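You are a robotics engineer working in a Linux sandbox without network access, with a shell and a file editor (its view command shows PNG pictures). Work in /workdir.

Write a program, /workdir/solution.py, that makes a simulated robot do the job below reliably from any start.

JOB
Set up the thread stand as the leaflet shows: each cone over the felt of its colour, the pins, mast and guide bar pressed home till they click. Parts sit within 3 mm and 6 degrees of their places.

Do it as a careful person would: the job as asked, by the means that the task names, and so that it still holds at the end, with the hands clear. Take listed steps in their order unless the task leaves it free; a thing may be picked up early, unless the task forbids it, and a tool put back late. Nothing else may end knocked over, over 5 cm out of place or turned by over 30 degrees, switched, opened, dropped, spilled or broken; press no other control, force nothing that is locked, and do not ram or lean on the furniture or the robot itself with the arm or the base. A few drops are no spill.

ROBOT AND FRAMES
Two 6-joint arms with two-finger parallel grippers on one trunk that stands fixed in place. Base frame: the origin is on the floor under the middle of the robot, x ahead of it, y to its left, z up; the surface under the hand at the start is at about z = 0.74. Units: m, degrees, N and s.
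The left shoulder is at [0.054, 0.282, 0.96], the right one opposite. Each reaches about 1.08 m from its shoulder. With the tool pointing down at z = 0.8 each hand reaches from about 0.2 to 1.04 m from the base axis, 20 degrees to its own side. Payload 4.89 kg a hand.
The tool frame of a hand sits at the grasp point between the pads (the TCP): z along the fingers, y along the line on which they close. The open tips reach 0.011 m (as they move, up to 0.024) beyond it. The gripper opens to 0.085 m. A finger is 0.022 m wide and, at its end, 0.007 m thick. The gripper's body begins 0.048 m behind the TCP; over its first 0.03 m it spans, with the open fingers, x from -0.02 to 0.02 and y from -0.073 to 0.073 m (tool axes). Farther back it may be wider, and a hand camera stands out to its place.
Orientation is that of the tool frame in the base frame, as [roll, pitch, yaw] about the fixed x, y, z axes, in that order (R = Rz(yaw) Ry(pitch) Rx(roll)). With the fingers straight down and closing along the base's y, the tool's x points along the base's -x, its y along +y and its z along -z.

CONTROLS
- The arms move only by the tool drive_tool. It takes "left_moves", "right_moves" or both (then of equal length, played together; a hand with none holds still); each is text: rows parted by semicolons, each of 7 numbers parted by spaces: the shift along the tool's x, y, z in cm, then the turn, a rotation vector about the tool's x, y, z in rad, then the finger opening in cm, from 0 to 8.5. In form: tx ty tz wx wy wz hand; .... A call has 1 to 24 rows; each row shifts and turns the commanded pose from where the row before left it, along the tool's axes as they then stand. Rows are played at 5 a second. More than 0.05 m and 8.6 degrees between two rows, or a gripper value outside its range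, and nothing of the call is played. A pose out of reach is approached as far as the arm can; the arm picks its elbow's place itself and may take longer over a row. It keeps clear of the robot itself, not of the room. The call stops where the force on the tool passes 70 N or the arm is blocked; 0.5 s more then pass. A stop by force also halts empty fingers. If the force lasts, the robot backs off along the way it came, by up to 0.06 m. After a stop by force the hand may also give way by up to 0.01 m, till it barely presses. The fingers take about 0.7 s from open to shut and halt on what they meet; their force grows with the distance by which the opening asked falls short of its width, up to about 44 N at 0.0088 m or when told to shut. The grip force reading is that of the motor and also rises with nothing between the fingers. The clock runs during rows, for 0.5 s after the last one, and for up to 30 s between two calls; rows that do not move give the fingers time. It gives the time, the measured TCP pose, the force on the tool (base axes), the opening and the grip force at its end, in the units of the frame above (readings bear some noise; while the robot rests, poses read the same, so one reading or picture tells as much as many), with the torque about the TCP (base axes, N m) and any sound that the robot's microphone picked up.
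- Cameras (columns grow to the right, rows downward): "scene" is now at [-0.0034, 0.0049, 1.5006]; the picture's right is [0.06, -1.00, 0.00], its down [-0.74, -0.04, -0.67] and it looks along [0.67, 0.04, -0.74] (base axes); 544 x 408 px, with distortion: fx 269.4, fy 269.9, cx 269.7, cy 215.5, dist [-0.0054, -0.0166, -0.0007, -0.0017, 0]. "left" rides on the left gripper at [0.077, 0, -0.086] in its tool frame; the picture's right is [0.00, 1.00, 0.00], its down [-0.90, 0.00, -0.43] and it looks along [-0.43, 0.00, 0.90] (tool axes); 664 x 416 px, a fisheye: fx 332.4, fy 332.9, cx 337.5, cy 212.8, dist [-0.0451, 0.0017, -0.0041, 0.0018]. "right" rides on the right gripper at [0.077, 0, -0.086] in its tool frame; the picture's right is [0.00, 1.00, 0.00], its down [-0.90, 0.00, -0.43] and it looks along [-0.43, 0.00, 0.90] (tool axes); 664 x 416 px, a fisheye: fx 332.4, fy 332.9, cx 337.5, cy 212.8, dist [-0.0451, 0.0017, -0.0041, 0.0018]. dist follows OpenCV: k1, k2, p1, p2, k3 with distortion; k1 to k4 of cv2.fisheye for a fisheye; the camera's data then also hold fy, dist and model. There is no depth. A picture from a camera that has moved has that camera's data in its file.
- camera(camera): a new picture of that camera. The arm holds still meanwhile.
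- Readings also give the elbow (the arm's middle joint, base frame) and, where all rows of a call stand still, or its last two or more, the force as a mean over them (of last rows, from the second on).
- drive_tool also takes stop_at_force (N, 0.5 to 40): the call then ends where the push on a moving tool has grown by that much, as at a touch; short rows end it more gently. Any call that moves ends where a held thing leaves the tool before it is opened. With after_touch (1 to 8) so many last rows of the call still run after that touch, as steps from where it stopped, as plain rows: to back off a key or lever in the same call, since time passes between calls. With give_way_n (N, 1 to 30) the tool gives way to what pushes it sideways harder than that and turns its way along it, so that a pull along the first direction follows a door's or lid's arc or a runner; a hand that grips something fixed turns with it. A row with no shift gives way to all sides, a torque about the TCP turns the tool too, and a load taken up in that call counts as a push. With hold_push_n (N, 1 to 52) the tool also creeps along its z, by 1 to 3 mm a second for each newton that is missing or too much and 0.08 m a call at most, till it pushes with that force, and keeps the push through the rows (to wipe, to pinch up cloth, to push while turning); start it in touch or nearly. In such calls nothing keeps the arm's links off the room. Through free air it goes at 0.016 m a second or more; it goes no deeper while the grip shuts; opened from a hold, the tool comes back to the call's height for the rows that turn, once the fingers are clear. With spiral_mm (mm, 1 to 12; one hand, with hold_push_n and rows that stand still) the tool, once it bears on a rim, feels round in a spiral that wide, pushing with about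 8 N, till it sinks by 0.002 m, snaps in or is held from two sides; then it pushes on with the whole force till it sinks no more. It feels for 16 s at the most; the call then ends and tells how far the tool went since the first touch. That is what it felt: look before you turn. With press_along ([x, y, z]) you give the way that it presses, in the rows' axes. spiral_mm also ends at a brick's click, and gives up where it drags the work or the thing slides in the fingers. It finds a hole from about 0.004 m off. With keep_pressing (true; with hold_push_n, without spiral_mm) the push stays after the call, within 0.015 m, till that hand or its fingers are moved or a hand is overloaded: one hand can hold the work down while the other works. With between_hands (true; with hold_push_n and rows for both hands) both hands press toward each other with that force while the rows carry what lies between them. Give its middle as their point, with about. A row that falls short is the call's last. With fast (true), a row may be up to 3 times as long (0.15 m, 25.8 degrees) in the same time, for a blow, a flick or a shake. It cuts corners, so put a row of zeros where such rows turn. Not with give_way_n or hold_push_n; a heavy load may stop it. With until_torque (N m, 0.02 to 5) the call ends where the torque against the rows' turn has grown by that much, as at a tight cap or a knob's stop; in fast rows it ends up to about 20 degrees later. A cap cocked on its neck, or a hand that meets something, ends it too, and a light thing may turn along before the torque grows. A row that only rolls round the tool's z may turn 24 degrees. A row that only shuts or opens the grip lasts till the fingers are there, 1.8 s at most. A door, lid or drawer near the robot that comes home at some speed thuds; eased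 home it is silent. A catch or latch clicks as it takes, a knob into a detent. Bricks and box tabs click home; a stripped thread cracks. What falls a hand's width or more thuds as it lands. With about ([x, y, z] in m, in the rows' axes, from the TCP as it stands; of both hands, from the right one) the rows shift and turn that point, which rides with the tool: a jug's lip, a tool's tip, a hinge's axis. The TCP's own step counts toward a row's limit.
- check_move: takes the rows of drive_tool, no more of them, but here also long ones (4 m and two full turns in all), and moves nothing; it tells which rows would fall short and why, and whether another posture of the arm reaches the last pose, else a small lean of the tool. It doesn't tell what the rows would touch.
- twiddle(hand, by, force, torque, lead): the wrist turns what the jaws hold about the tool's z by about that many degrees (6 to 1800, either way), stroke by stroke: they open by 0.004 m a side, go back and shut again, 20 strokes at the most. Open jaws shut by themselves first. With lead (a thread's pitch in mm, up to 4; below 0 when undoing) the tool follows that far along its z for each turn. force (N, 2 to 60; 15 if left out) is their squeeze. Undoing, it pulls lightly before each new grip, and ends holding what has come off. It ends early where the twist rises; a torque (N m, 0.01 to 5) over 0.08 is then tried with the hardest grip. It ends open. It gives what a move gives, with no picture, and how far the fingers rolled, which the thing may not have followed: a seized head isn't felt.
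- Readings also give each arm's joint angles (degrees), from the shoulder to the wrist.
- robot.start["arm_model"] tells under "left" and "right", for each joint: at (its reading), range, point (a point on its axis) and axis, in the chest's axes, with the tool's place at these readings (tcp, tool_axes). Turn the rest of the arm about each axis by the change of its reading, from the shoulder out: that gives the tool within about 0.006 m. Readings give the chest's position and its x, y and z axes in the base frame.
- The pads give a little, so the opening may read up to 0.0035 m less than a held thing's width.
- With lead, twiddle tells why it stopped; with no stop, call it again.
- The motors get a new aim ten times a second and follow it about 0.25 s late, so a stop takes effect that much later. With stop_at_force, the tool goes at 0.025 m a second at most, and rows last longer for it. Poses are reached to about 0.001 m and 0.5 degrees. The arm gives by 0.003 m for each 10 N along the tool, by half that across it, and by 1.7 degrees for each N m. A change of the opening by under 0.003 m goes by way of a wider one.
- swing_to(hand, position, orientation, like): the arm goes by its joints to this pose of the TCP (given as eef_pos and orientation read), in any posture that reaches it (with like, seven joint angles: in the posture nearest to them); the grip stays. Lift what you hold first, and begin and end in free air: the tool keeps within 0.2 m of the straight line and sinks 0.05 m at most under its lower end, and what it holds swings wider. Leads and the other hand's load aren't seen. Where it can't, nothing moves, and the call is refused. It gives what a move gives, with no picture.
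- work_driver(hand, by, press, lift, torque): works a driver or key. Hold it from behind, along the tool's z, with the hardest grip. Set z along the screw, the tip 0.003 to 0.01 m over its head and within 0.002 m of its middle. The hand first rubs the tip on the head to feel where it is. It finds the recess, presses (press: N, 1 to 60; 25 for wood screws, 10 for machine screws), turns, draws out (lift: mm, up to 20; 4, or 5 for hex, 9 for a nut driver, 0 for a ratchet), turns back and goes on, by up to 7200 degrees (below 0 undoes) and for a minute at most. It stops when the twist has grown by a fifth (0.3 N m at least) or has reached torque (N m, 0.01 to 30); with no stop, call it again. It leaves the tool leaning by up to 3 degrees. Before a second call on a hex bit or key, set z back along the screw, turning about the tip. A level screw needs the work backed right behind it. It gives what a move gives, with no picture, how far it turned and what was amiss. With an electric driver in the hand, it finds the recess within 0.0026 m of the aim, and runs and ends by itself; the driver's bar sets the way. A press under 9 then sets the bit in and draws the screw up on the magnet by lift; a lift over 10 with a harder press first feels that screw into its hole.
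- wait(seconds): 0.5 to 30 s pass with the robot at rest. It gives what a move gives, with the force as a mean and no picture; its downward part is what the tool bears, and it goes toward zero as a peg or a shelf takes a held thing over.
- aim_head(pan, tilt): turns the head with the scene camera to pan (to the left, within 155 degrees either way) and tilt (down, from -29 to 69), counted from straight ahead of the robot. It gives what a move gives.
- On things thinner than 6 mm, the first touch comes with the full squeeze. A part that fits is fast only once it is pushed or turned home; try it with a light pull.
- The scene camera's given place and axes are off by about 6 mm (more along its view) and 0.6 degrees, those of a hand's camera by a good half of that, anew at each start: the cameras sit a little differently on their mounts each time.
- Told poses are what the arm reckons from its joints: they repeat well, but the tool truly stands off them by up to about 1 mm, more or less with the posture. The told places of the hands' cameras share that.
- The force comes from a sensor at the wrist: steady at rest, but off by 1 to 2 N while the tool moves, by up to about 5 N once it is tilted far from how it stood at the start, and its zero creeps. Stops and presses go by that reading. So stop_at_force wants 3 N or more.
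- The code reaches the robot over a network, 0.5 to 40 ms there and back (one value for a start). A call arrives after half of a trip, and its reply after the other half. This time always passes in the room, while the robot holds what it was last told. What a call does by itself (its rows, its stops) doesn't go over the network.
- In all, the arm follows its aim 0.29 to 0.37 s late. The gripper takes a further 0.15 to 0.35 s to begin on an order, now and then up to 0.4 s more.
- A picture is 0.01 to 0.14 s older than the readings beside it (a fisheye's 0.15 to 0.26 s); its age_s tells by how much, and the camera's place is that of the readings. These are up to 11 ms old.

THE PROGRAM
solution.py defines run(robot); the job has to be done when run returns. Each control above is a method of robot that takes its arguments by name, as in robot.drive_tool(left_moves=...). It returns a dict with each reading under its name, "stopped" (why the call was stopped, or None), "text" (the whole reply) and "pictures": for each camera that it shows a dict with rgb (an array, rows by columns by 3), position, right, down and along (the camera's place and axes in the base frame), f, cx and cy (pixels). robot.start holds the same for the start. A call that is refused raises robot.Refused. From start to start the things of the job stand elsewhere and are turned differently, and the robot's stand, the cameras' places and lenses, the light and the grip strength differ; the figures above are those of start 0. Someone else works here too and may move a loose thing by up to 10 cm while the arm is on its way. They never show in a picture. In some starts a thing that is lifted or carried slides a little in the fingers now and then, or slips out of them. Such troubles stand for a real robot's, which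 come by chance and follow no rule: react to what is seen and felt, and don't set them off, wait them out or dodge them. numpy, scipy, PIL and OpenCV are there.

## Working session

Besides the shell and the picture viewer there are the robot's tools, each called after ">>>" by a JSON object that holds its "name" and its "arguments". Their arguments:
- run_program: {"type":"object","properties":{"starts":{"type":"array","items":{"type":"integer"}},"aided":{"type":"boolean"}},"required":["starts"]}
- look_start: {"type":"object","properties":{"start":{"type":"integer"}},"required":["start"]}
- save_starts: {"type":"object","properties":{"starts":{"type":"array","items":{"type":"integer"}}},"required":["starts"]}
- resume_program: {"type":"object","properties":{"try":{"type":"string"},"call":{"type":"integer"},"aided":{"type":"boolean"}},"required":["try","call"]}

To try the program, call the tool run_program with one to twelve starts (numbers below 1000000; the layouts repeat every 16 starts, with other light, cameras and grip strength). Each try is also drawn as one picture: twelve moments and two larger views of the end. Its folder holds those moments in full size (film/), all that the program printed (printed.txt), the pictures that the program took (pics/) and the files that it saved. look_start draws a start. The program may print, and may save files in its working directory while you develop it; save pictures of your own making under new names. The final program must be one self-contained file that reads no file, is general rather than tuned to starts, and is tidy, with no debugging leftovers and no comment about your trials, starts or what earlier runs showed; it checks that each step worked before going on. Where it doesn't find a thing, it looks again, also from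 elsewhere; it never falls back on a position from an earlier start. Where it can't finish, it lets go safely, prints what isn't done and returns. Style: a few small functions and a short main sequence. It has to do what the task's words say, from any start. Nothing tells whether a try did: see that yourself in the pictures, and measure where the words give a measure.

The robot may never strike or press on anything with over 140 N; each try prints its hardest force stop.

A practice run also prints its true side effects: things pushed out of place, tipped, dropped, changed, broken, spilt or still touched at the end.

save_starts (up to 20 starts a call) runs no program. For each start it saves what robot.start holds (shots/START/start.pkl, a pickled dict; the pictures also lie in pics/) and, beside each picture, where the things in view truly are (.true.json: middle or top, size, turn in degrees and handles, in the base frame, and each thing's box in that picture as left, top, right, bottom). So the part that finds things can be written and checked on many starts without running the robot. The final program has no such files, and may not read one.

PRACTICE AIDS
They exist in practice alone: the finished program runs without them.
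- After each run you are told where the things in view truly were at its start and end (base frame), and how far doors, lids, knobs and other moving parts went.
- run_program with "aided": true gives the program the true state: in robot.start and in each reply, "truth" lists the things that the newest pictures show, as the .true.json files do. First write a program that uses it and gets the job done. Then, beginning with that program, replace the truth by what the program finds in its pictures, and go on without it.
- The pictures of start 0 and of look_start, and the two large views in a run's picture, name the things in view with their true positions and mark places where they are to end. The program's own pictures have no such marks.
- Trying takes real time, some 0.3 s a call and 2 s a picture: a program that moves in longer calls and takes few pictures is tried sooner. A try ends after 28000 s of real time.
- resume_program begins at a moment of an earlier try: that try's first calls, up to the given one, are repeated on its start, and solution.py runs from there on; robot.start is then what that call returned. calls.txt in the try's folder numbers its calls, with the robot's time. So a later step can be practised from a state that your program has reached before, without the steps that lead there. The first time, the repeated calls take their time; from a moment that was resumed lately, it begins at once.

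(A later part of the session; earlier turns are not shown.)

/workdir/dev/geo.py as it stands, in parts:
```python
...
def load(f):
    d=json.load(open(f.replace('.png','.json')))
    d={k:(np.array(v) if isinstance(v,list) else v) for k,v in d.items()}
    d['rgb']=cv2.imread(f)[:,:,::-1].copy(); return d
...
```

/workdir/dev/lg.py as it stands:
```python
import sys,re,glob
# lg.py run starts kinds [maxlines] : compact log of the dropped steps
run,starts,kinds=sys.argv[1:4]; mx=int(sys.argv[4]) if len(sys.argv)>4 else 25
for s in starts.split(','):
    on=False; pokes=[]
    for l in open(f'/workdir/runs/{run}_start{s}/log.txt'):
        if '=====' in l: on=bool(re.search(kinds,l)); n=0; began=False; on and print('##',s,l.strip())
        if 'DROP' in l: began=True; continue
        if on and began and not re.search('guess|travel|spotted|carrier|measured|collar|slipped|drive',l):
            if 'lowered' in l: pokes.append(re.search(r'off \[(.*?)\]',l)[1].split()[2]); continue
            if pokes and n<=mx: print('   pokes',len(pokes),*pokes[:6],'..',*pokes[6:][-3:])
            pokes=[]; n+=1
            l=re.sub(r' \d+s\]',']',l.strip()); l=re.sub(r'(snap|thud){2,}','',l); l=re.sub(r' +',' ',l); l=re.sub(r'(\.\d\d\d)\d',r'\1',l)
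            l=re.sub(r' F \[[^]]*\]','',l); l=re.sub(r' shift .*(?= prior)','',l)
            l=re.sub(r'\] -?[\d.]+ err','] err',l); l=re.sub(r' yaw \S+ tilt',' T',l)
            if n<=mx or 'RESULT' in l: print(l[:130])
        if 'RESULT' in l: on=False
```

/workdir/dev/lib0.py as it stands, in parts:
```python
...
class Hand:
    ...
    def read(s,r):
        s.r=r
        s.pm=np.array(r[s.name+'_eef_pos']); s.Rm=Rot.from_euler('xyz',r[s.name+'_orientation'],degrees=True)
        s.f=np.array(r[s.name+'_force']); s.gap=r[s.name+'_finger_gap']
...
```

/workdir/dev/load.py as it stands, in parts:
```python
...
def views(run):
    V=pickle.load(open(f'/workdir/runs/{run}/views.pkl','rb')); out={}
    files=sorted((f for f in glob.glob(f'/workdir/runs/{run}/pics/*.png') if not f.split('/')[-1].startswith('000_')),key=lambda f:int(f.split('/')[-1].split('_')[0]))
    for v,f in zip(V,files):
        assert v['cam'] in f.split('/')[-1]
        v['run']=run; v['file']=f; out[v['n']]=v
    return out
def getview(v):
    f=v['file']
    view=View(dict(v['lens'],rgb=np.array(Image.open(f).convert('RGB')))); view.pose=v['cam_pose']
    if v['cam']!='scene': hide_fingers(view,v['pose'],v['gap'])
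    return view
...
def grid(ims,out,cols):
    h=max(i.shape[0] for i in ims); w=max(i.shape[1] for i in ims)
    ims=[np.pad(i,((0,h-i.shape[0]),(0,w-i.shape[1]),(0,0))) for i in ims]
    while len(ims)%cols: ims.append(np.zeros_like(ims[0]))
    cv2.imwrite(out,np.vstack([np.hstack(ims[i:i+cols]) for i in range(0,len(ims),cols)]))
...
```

View /workdir/o.png

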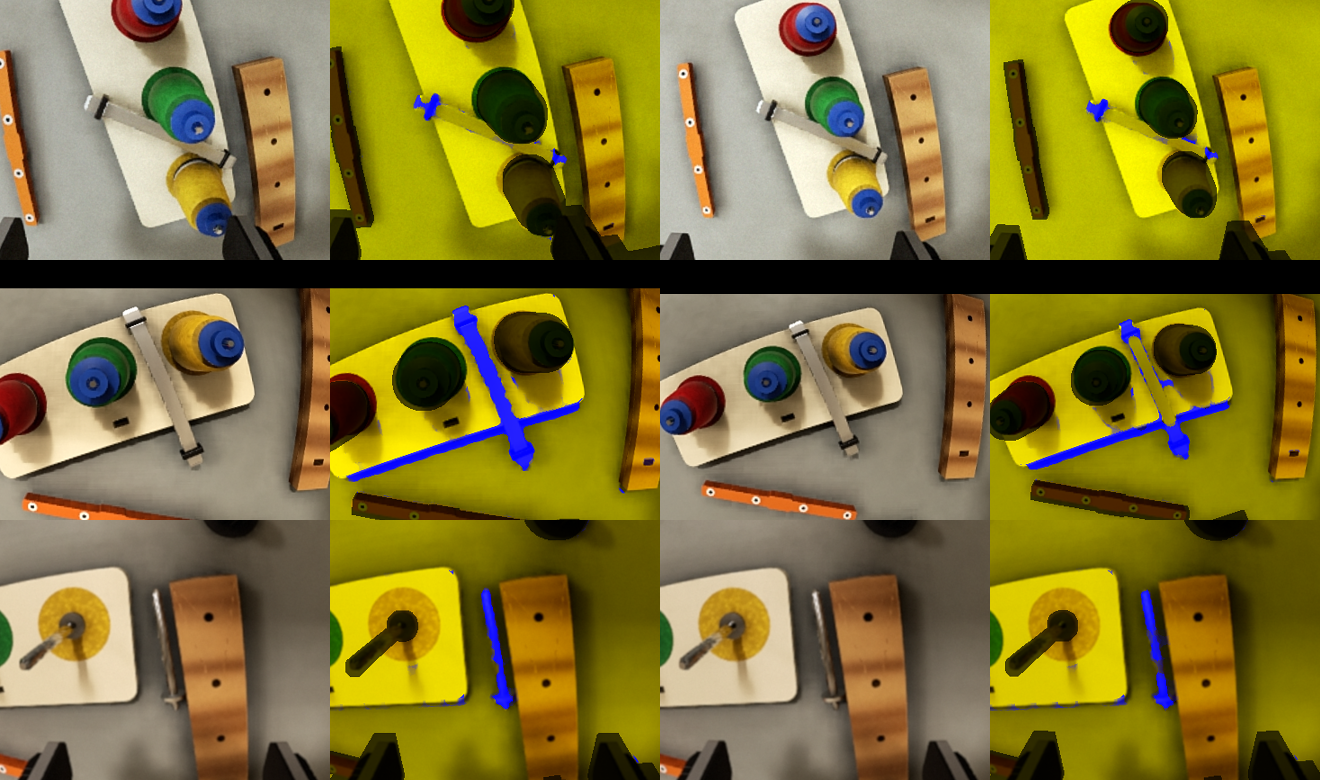

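```bash
cd /workdir && python3 dev/lg.py 010 29,33,37,38,39 mast 30 | grep -v -E "study|seated"; grep -E "lowered mast" runs/010_start34/log.txt | sed -E 's/.*off//' | tr -d '\n' | sed -E 's/ +/ /g'; python3 - <<'EOF'
exec(open('/workdir/dev/load.py').read())
V=views('010_start34'); ims=[]
for n in (373,441):
    v=V[n]; view=getview(v); ims.append(view.lens['rgb'][:,:,::-1])
grid(ims,'/workdir/o.png',2)
EOF
```

```text
## 29 [284 500s] ===== mast 12
[331] TROUBLE no hand can get at the mast
[353] TROUBLE no hand can get at the mast
[375] TROUBLE no hand can get at the mast
[388] TROUBLE no hand can get at the mast
[400] TROUBLE no hand can get at the mast
[412] TROUBLE no hand can get at the mast
[426] turnover mast: right cost 9.0 tilt 94->91 leans 41 37 rolls -79 -1 [ 0.604 -0.262 0.769]
[430] shut mast gap 0.006
[448] plan mast: left cost 2.6 lean 61 roll -49
[454] shut mast gap 0.006
[460] in hand 0.95 mast gap 0.006 prior err [-0.2 0.1 0.6] tilt 0 vs 0.1
   pokes 2 10.5 -1.2 ..
[468] RESULT mast 12 dropped True 9 538s
## 33 [314 557s] ===== mast 12
[346] plan mast: left cost 4.2 lean 61 roll -31
[350] shut mast gap 0.014
[355] in hand 0.62 mast gap 0.014 prior err [ 0.6 -0.2 0.3] tilt 0 vs 0.4
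   pokes 2 10.9 -1. ..
[363] RESULT mast 12 dropped True 2 111s
## 37 [377 684s] ===== mast 12
[416] turnover mast: right cost 9.5 tilt 89->91 leans 12 11 rolls -48 6 [ 0.593 -0.257 0.768 ]
[420] shut mast gap 0.006
[438] plan mast: right cost 2.0 lean 61 roll 1
[442] shut mast gap 0.006
[448] in hand 1.00 mast gap 0.006 prior err [-0.8 -1.3 0.4] tilt 0 vs 0.3
   pokes 4 11.5 11.5 11.4 -0.5 ..
[460] RESULT mast 12 dropped True 4 200s
## 38 [286 570s] ===== mast 12
[331] turnover mast: right cost 5.0 tilt 90->91 leans 40 41 rolls -49 4 [ 0.522 -0.26 0.769]
[337] shut mast gap 0.006
[355] plan mast: left cost 2.6 lean 61 roll -50
[361] shut mast gap 0.006
[367] in hand 0.92 mast gap 0.006 prior err [-0.7 0.1 1.1] tilt 0 vs 0.1
   pokes 2 10.4 -1.5 ..
[375] RESULT mast 12 dropped True 3 228s
## 39 [301 506s] ===== mast 12
[350] turnover mast: right cost 8.6 tilt 87->91 leans 0 4 rolls 12 -1 [ 0.619 -0.3 0.767]
[355] shut mast gap 0.005
[373] plan mast: right cost 2.1 lean 61 roll -2
[377] shut mast gap 0.005
[382] in hand 0.91 mast gap 0.005 prior err [ 0.7 -0.1 0.1] tilt 0 vs 0.2
   pokes 2 11.8 -0.5 ..
[390] RESULT mast 12 dropped True 4 227s
 [-4.6 0.5 11.4] [ 0.3 -0.2 11. ] [ 0.1 1.4 11.4] [-1.1 -2.1 11.3] [ 1.7 1.1 11.4] [-1.4 1.3 11.3] [ 1.8 -0.6 11.3] [-1.7 -1.3 11.2] [ 1.7 2.4 11.4] [-0.9 2.1 11.4] [ 1.1 -1.6 11.4] [-1.6 -2.4 11.1] [-0.3 2.5 11.1] [ 0.6 -2.5 13. ] [ 2.8 0.6 13.1] [-3. -0.7 12.9] [ 3. 1.4 12.9] [-2.5 2. 12.6] [ 2. -2.3 14.5] [-1.9 -0.3 14.3] [ 0.7 3.2 14.3] [-0.8 3.9 14.1] [ 1. -4.1 14. ] [-1.4 -3.6 14.1] [ 0. 4.9 14. ] [-0.2 -4.8 13.8] [ 3.2 3. 13.7] [-2.4 3.1 13.1] [ 2. -3.5 13.5] [-2.3 -1.8 13. ] [0.8 5. 2.3] 
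```

View /workdir/o.png

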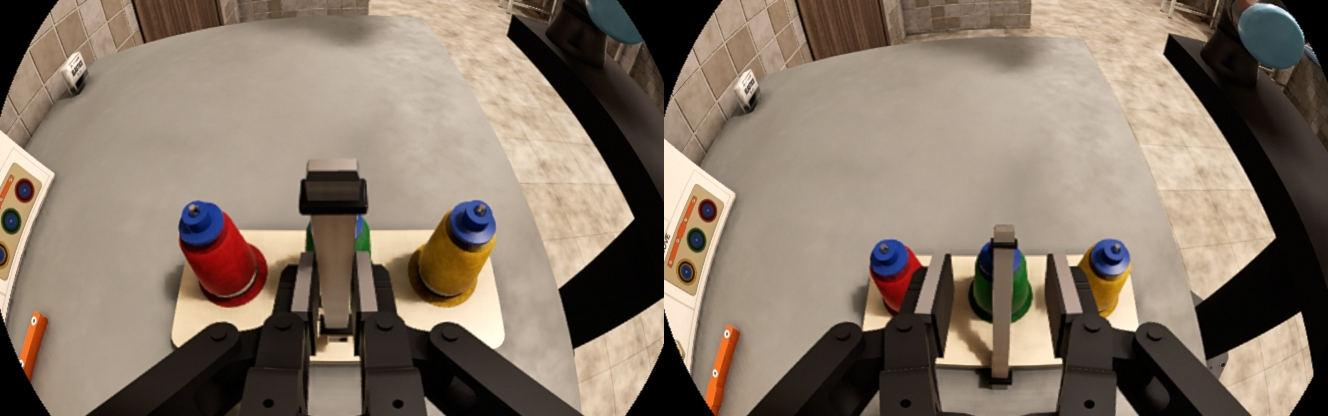

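```bash
cd /workdir && python3 dev/lg.py 010 28,29,31,32,33,34,36,37,39 pin 40 | grep -E "##|pokes|plan|pressed|RESULT|TROUBLE" | cut -c1-80; python3 dev/lg.py 010 29,33,37,38,39 bar 40 | grep -v -E "shut|seated|in hand" | cut -c1-110
```

```text
## 28 [91 203s] ===== pin 2
[140] plan pin: right cost 1.7 lean 65 roll -30
   pokes 32 10.2 10. 10.1 10. 9.9 10.1 .. 9.9 10. 10.
[218] TROUBLE the pin did not go in
[228] plan pin: right cost 1.8 lean 65 roll 29
   pokes 2 12.1 7.6 ..
[243] pressed pin [-0.5 1.1 19.2] [ 0.1 -0.2 -11.8] snap
[247] RESULT pin 2 dropped True 3 267s
## 29 [54 111s] ===== pin 1
[86] plan pin: right cost 6.4 lean 65 roll 23
   pokes 2 11.8 7.2 ..
[100] pressed pin [ 0.1 3.3 22.1] [-0.1 -0.1 -9. ] snap
[104] RESULT pin 1 dropped True 2 104s
## 31 [35 80s] ===== pin 0
[66] plan pin: left cost 2.0 lean 64 roll 124
   pokes 9 10.5 10.4 10.5 10.3 10.3 10.4 .. 10.3 10.3 5.8
[96] pressed pin [-3.5 1. 17.9] [ 0.5 -0.1 -8.9] snap
[100] RESULT pin 0 dropped True 2 122s
## 32 [34 87s] ===== pin 0
[97] plan pin: right cost 2.1 lean 64 roll -2
   pokes 2 11.4 5.5 ..
[112] pressed pin [-0.2 -2.4 20.4] [ 0.3 1. -9.8] snap
[116] RESULT pin 0 dropped True 4 183s
## 33 [74 135s] ===== pin 2
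[126] plan pin: right cost 1.3 lean 64 roll 4
   pokes 8 10.5 10.5 10.7 10.5 10.6 10.5 .. 10.7 5.1
[152] pressed pin [-2.6 -1.2 24.3] [ 1. 0.4 -8. ] snap
[156] RESULT pin 2 dropped True 3 162s
## 34 [93 175s] ===== pin 2
[135] plan pin: left cost 1.8 lean 64 roll 46
   pokes 2 11.6 6.8 ..
[150] pressed pin [-4.3 2.2 16.5] [ 0.3 -1.6 -13.8] snap
[154] RESULT pin 2 dropped True 3 130s
## 36 [34 73s] ===== pin 0
[72] plan pin: left cost 2.2 lean 65 roll 55
   pokes 4 13.4 13.1 13.3 9. ..
[91] pressed pin [-3.8 2.8 16.8] [ 0.6 -0.3 -14.2] snap
[95] RESULT pin 0 dropped True 3 122s
## 37 [93 168s] ===== pin 2
[124] plan pin: right cost 2.2 lean 64 roll 20
   pokes 2 8.2 4.1 ..
[139] pressed pin [-0.5 1.1 18.5] [ 0.9 -0.3 -11.3] snap
[143] RESULT pin 2 dropped True 2 104s
## 39 [57 131s] ===== pin 1
[68] TROUBLE test drop
   pokes 4 28.5 31.4 36.7 31.3 ..
[80] pressed pin [-1.5 1.6 21.5] [ 1.2 -0.7 -7.9] snap
[84] RESULT pin 1 dropped True 2 41s
## 29 [468 1037s] ===== bar 13
[489] study tilt 0 bar 1.26 [ 0.761 -0.049 0.740] err [ 1.2 -0.3 1.2] T 0
[489] plan bar: right cost 2.0 lean 0 roll -65
   pokes 2 11.7 1. ..
[508] RESULT bar 13 dropped True 2 84s
## 33 [363 668s] ===== bar 13
[384] study tilt 1 bar 1.37 [0.901 0.119 0.741] err [-0.2 -1.4 1.6] T 0
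[384] plan bar: left cost 1.7 lean 0 roll -48
   pokes 2 11.6 0.8 ..
[403] RESULT bar 13 dropped True 2 80s
## 37 [460 883s] ===== bar 13
[480] study tilt 1 bar 1.36 [0.720 0.324 0.740] err [1. 0.6 1.4] T 0
[480] plan bar: left cost 1.8 lean 0 roll 30
[491] again 0.52 bar gap 0.018 prior err [ 0.1 -0.1 -2.6] tilt 0 vs 6.8
   pokes 10 7.6 7.3 7.3 7.7 7.3 7.2 .. 7.5 9.3 -1.4
[512] pressed bar [-4. 5.7 22.3] [ 0.2 0.2 -2. ] snap
[516] RESULT bar 13 dropped True 2 102s
## 38 [375 798s] ===== bar 13
[397] study tilt 1 bar 1.23 [0.803 0.068 0.741] err [1.6 0.2 1.6] T 0
[397] plan bar: right cost 2.0 lean 0 roll -57
   pokes 2 12.2 1.3 ..
[418] RESULT bar 13 dropped True 2 91s
## 39 [390 733s] ===== bar 13
[411] study tilt 0 bar 0.00 [0.714 0.035 0.74 ] err [-55.7 -15.8 0.5] T 0
[423] study tilt 1 bar 1.12 [0.770 0.049 0.740] err [ 0.6 -1.1 1.2] T 0
[423] plan bar: left cost 1.6 lean 0 roll 68
   pokes 2 11.4 0.6 ..
[443] RESULT bar 13 dropped True 2 129s
```

```bash
cd /workdir && wc -l src/*.py && cat src/a_models.py && cat src/c_arm.py
```

```text
  165 src/a_models.py
  306 src/b_vision.py
  204 src/c_arm.py
  390 src/d_world.py
  449 src/e_work.py
   57 src/z_debug.py
   42 src/z_exp.py
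 1613 total
"""Set up the thread stand in the leaflet's order: pins, holders, cones, caps, mast, guide bar.

Poses are 4 x 4 matrices in the base frame (metres). A thing's own frame lies in
the middle of its underside, z up.
"""
from dataclasses import dataclass
from itertools import product

import cv2
import numpy as np
from scipy.ndimage import binary_fill_holes
from scipy.optimize import least_squares
from scipy.spatial import cKDTree
from scipy.spatial.transform import Rotation

TABLE = 0.74
UP = np.array([0.0, 0.0, 1.0])
inv = np.linalg.inv


class Trouble(Exception):
    """A step did not work out."""


# ---------------------------------------------------------------- geometry

def frame(position=(0, 0, 0), rotvec=(0, 0, 0)):
    pose = np.eye(4)
    pose[:3, :3] = cv2.Rodrigues(np.array(rotvec, float))[0]
    pose[:3, 3] = position
    return pose


def turn(axis, degrees):
    return frame(rotvec=np.eye(3)["xyz".index(axis)] * np.radians(degrees))


def shifted(pose, by):
    return frame(by) @ pose


def raised(pose, by):
    return shifted(pose, UP * by)


def apply(pose, points):
    return np.asarray(points, float) @ pose[:3, :3].T + pose[:3, 3]


def rotvec_of(pose):
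    return Rotation.from_matrix(pose[:3, :3]).as_rotvec()


def yaw_of(pose):
    return np.degrees(np.arctan2(pose[1, 0], pose[0, 0]))


def tilt_of(pose):
    return np.degrees(np.arccos(np.clip(pose[2, 2], -1, 1)))


def apart(one, other):
    return np.linalg.norm(one[:3, 3] - other[:3, 3])


def ramp(value, zero, one):
    return np.clip((value - zero) / (one - zero), 0, 1)


# ---------------------------------------------------------------- shapes
# A shape is a list of small convex pieces, each given by its corners (sizes in mm).

def drum(radius, bottom, top, top_radius=None, x=0, y=0):
    angles = np.linspace(0, 2 * np.pi, 32, endpoint=False)
    levels = np.linspace(bottom, top, 2 + int((top - bottom) // 25))
    radii = np.linspace(radius, top_radius or radius, len(levels))
    rims = [np.c_[x + r * np.cos(angles), y + r * np.sin(angles), np.full(32, z)] / 1000
            for r, z in zip(radii, levels)]
    return [np.vstack(pair) for pair in zip(rims, rims[1:])]


def brick(length, width, bottom, top, x=0, y=0, tile=25):
    def spans(low, high):
        cuts = np.linspace(low, high, 2 + int((high - low) // tile)) / 1000
        return list(zip(cuts, cuts[1:]))
    return [np.array([(a, b, c) for a in xs for b in ys for c in zs])
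            for xs in spans(x - length / 2, x + length / 2)
            for ys in spans(y - width / 2, y + width / 2) for zs in spans(bottom, top)]


FELTS = {"yellow": (-88, -14), "green": (0, -14), "red": (88, -14)}
SLOT = (0, 38)
BLOCK_HOLES = (-90, -35, 20)
BLOCK_SLOT = 85
LEAFLET_LEAN = 29
RODS = ("pin", "mast")

# How each thing looks from above: (colour, shape), later layers over earlier ones.
LOOKS = {
    "base": [(None, brick(270, 112, 0, 18))]
            + [(colour, drum(31, 18.5, 18.5, x=x, y=y)) for colour, (x, y) in FELTS.items()]
            + [("black", brick(14, 6.5, 18, 18, *SLOT))],
    "block": [("wood", brick(50, 240, 0, 24)),
              ("black", sum((drum(3.5, 24, 24, y=y) for y in BLOCK_HOLES), []))],
    "leaflet": [("white", brick(300, 420, 0, 0, x=150, tile=30))],
    "pin": [(None, drum(3, 0, 12)), ("steel", drum(11, 12, 14.5)), (None, drum(4, 14.5, 105))],
    "holder": [("black", drum(24, 0, 3) + drum(13, 3, 31, 11) + drum(8, 31, 34))],
    "cap": [("blue", drum(16, 0, 3) + drum(8.8, 3, 14))],
    "mast": [(None, brick(14, 6, 0, 12)), ("black", brick(22, 14, 12, 16)),
             (None, brick(16, 8, 16, 146)), ("black", brick(19, 11, 146, 149)),
             (None, brick(14, 6, 149, 161))],
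    "bar": [("orange", brick(200, 14, 0, 16) + brick(30, 18, 0, 16)),
            ("white", sum((drum(5.5, 16, 17, x=x) for x in (-88, -30, 30, 88)), []))],
    **{colour + " cone": [("white", drum(24, 0, 4)),
                          (colour, drum(24, 4, 7.5, 25.7) + drum(25.7, 7.5, 58, 20.5)
                           + drum(20.5, 58, 62, 17)),
                          ("white", drum(10, 62, 68)), ("black", drum(5, 68, 68))]
       for colour in FELTS},
}
CORNERS = {kind: np.unique(np.vstack([p for _, shape in layers for p in shape]).round(5), axis=0)
           for kind, layers in LOOKS.items()}
MIDDLES = {kind: (points.min(0) + points.max(0)) / 2 for kind, points in CORNERS.items()}


def placed(pose, layers):
    return [(colour, [apply(pose, piece) for piece in shape]) for colour, shape in layers]


def family(kind):
    return kind.split()[-1]


# The leaflet's steps, and what stands in the block: (kind of part, its place there).
SEATS = [(kind.format(colour), frame(np.array([*felt, height]) / 1000))
         for kind, height in (("pin", 6.5), ("holder", 21), ("{} cone", 24), ("cap", 92))
         for colour, felt in FELTS.items()]
SEATS += [(kind, frame(np.array([*SLOT, height]) / 1000)) for kind, height in (("mast", 6.5), ("bar", 156))]
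RACK = [(kind, frame((0, y / 1000, 0.012))) for kind, y in zip(["pin"] * 3 + ["mast"], BLOCK_HOLES + (BLOCK_SLOT,))]


def fingertip(opening):
    """How far the tips reach beyond the TCP."""
    return np.sqrt(0.05715 ** 2 - (opening / 2 - 0.005) ** 2) - 0.033


def hand_boxes(opening):
    """Fingers, knuckles, body and camera as (middle, half size) in the tool frame."""
    tip, half = fingertip(opening), opening / 2
    boxes = [((0, 0, -0.063), (0.02, 0.064 + opening / 9, 0.015)),
             ((0, 0, -0.14), (0.04, 0.045, 0.065)), ((0.07, 0, -0.1), (0.03, 0.025, 0.022))]
    for side in (-1, 1):
        boxes += [((0, side * (half + 0.004), tip - 0.019), (0.011, 0.004, 0.019)),
                  ((0, side * (half + 0.009), tip - 0.033), (0.009, 0.008, 0.014)),
                  ((0, side * (half + 0.018), tip - 0.054), (0.018, 0.018, 0.016))]
    return np.array(boxes)


def box_corners(boxes):
    signs = np.array([(a, b, c) for a in (-1, 1) for b in (-1, 1) for c in (-1, 1)])
    return boxes[:, None, 0] + boxes[:, None, 1] * signs


def box_bottoms(tool, boxes):
    return apply(tool, boxes[:, 0])[:, 2] - boxes[:, 1] @ np.abs(tool[2, :3])


# ---------------------------------------------------------------- arms

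FINGERS_DOWN = turn("y", 180)
OVER_LOOSE_PARTS = TABLE + 0.08


def row(start, end, opening):
    step = inv(start) @ end
    return " ".join(f"{v:.5f}" for v in [*step[:3, 3] * 100, *rotvec_of(step), opening * 100])


def between(start, end, step):
    """Evenly spaced poses after start, up to end."""
    twist = rotvec_of(inv(start) @ end)
    count = int(max(apart(start, end) / step, np.linalg.norm(twist) / 0.14)) + 1
    return [shifted(start @ frame(rotvec=twist * part), (end - start)[:3, 3] * part)
            for part in np.arange(1, count + 1) / count]


def box_distance(points, boxes):
    """The least distance of points from (middle, half size) boxes; below 0 inside."""
    over = np.abs(points[:, None] - boxes[:, 0]) - boxes[:, 1]
    distance = np.linalg.norm(np.maximum(over, 0), axis=2) + np.minimum(over.max(2), 0)
    return distance.min(initial=1.0)


class Arm:
    """One arm with its gripper, its camera and the part that it holds."""

    def __init__(self, robot, name):
        self.robot, self.name = robot, name
        self.side = 1 if name == "left" else -1
        self.axis = np.array([0.06, 0.42 * self.side, 0.96])
        self.rest = frame((0.36, 0.42 * self.side, 1.05)) @ FINGERS_DOWN
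        self.correction = np.eye(4)
        self.opening = 0.085
        self.part = self.grip = None
        self.heard = ""
        self.note(robot.start)
        self.aim = self.pose

    def note(self, reply):
        angles = Rotation.from_euler("xyz", reply[self.name + "_orientation"], degrees=True)
        self.pose = frame(reply[self.name + "_eef_pos"], angles.as_rotvec())
        self.gap = reply[self.name + "_finger_gap"]
        self.force = np.array(reply[self.name + "_force"])
        self.heard += str(reply.get("heard", ""))

    def bearing(self, point):
        """The direction (degrees) in which the arm points with its wrist at that point."""
        x, y = point[:2] - self.axis[:2]
        aside = np.arcsin(min(0.134 / np.hypot(x, y), 1))
        return np.degrees(np.arctan2(y, x) + self.side * aside)

    def posture(self, tool):
        """For a pose of the tool: the reach to spare, the wrist's roll, points in the links."""
        wrist = apply(tool, (0, 0, -0.242))
        out, across = turn("z", self.bearing(wrist))[:3, :2].T
        link = np.cross(tool[:3, 2], across)
        square = np.linalg.norm(link)
        link /= square
        root = wrist - 0.1 * link
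        span = np.hypot((root - self.axis) @ out, root[2] - self.axis[2])
        roll = np.degrees(np.arctan2(link @ tool[:3, 1], -link @ tool[:3, 0]))
        spare = min(0.811 - span, span - 0.2, square - 0.4, (166 - abs(roll)) / 500,
                    self.side * tool[1, 3] + 0.3)
        knuckle = root + self.side * 0.127 * across
        return spare, roll, np.array([apply(tool, (0, 0, -0.18)), wrist, root, knuckle])

    def clearance(self, tool, opening, cloud):
        """How far the hand and the wrist stay from the points, the table and the room's sides."""
        boxes = hand_boxes(opening)
        links, bottoms = self.posture(tool)[2], box_bottoms(tool, boxes)
        near = cloud[(cloud[:, 2] > bottoms.min() - 0.03)
                     & (np.linalg.norm(cloud - tool[:3, 3], axis=1) < 0.4)]
        return min(box_distance(apply(inv(tool), near), boxes), bottoms[:3].min() - TABLE,
                   np.linalg.norm(near[:, None] - links, axis=2).min(initial=1.0) - 0.065,
                   links[:, 2].min() - 0.065 - TABLE,
                   max(0.56, abs(tool[1, 3]) + 0.03) - np.abs(links[:3, 1]).max())

    def load_clearance(self, tool, cloud):
        """How far a held part stays from the points."""
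        if not self.part:
            return 1.0
        box = np.array([[MIDDLES[self.part.kind], np.ptp(CORNERS[self.part.kind], axis=0) / 2]])
        return box_distance(apply(inv(tool @ self.grip), cloud), box)

    def drive(self, poses, step=0.04, still=0, **options):
        """Go through the poses in straight lines; gives why the move stopped, or None."""
        path = [self.aim]
        for pose in poses:
            path += between(path[-1], pose, step)
        path += path[-1:] * still
        rows = [row(a, b, self.opening) for a, b in zip(path, path[1:])]
        for first in range(0, len(rows), 24):
            moves = {self.name + "_moves": ";".join(rows[first:first + 24])}
            try:
                reply = self.robot.drive_tool(**moves, **options)
            except self.robot.Refused as refusal:
                raise Trouble(f"a move was refused: {refusal}") from refusal
            self.note(reply)
            log_drive(self, reply, options)  #D
            if reply["stopped"]:
                break
        short = (path[-1] - self.pose)[:3, 3]
        arrived = not reply["stopped"] and np.linalg.norm(short) < 0.0015
        self.aim = shifted(self.pose, short * 0.7 * arrived)
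        self.check_hold()
        return reply["stopped"]

    def check_hold(self):
        if self.part and self.gap < 0.003:
            raise Trouble(f"the {self.forget().kind} slipped out of the fingers")

    def forget(self):
        """Note that the held part is no longer in the hand; gives that part."""
        part, self.part = self.part, None
        part.last = apply(self.pose @ self.grip, MIDDLES[part.kind])
        return part

    def move(self, poses, step=0.04):
        """A move through free air, which nothing should stop."""
        stopped = self.drive(poses, step)
        if stopped:
            raise Trouble(stopped)

    def set_fingers(self, opening):
        self.opening = opening
        self.drive([], still=1)

    def angles(self, tool):
        """The tool's lean (a level rotation vector) and its heading within the wrist's range."""
        axis = np.cross(-UP, tool[:3, 2])
        lean = axis * np.arccos(np.clip(-tool[2, 2], -1, 1)) / (np.linalg.norm(axis) + 1e-12)
        heading = yaw_of(frame(rotvec=-lean) @ tool @ FINGERS_DOWN)
        ahead = self.bearing(apply(tool, (0, 0, -0.242))) - self.posture(tool)[1]
        return np.array([*lean, ahead + (heading - ahead + 180) % 360 - 180])

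    def route(self, goal, height, inward):
        """Poses up to a height, over (drawn in toward the shoulder) and down to the goal."""
        def above(pose):
            out = turn("z", self.bearing(pose[:3, 3]))[:3, 0]
            return shifted(pose, UP * max(height - pose[2, 3], 0) - out * inward)
        start, end = above(self.pose), above(goal)
        first, last = self.angles(start), self.angles(end)
        swing = np.linalg.norm((last - first) * [1, 1, 1, np.pi / 180])
        count = int(max(apart(start, end) / 0.04, swing / 0.13)) + 1
        over = []
        for part in np.arange(1, count + 1) / count:
            *lean, heading = first + (last - first) * part
            place = (start + (end - start) * part)[:3, 3]
            over.append(frame(place, lean) @ turn("z", heading) @ FINGERS_DOWN)
        return between(self.pose, start, 0.03) + over + between(end, goal, 0.03)

    def overhang(self, tool):
        """How far the hand or the held part hangs under the TCP."""
        bottom = box_bottoms(tool, hand_boxes(self.gap)).min()
        if self.part:
            bottom = min(bottom, apply(tool @ self.grip, CORNERS[self.part.kind])[:, 2].min())
        return tool[2, 3] - bottom

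    def travel(self, goal, cloud):
        """Go to a pose by the shortest route that keeps well clear of everything."""
        def cost(route, limit):
            total = sum(apart(a, b) for a, b in zip([self.pose] + route, route))
            for pose in route:
                total += 200 * max(-self.posture(pose)[0], 0)
            for pose in route:
                if total > limit:
                    break
                gap = min(self.clearance(pose, max(self.opening, self.gap), cloud),
                          self.load_clearance(pose, cloud))
                total += 2000 * max(0.025 - gap, 0) ** 2
            return total

        best, least = None, np.inf
        lowest = max(self.pose[2, 3], goal[2, 3])
        if apart(self.pose, goal) > 0.04:
            lowest = max(lowest, OVER_LOOSE_PARTS + max(map(self.overhang, (self.pose, goal))))
        for inward in (0, 0.04, 0.1):
            for height in np.arange(lowest, max(lowest + 0.01, 1.13), 0.025):
                route = self.route(goal, height, inward)
                total = cost(route, least)
                if total < least:
                    best, least = route, total
        log("travel", self.name, goal[:3, 3].round(3), f"cost {least:.2f} top {max(p[2, 3] for p in best):.3f}")  #D
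        self.move(best, 0.045)
        if apart(self.pose, goal) > 0.01:
            raise Trouble(f"the {self.name} hand did not get to its place")

    def look(self):
        """A picture from the hand, with the gripper marked as hidden."""
        self.note(self.robot.wait(seconds=0.5))
        self.check_hold()
        reply = self.robot.camera(camera=self.name)
        view = View(reply["pictures"][self.name], self.correction)
        boxes = hand_boxes(self.gap)
        fingers = [piece + middle for middle, half in boxes[[0, 3, 4, 5, 6, 7, 8]]
                   for piece in brick(*half[:2] * 2000, -half[2] * 1000, half[2] * 1000)]
        view.hide(placed(self.pose, [(None, fingers)]))
        log_view(self, reply, view)  #D
        return view
```

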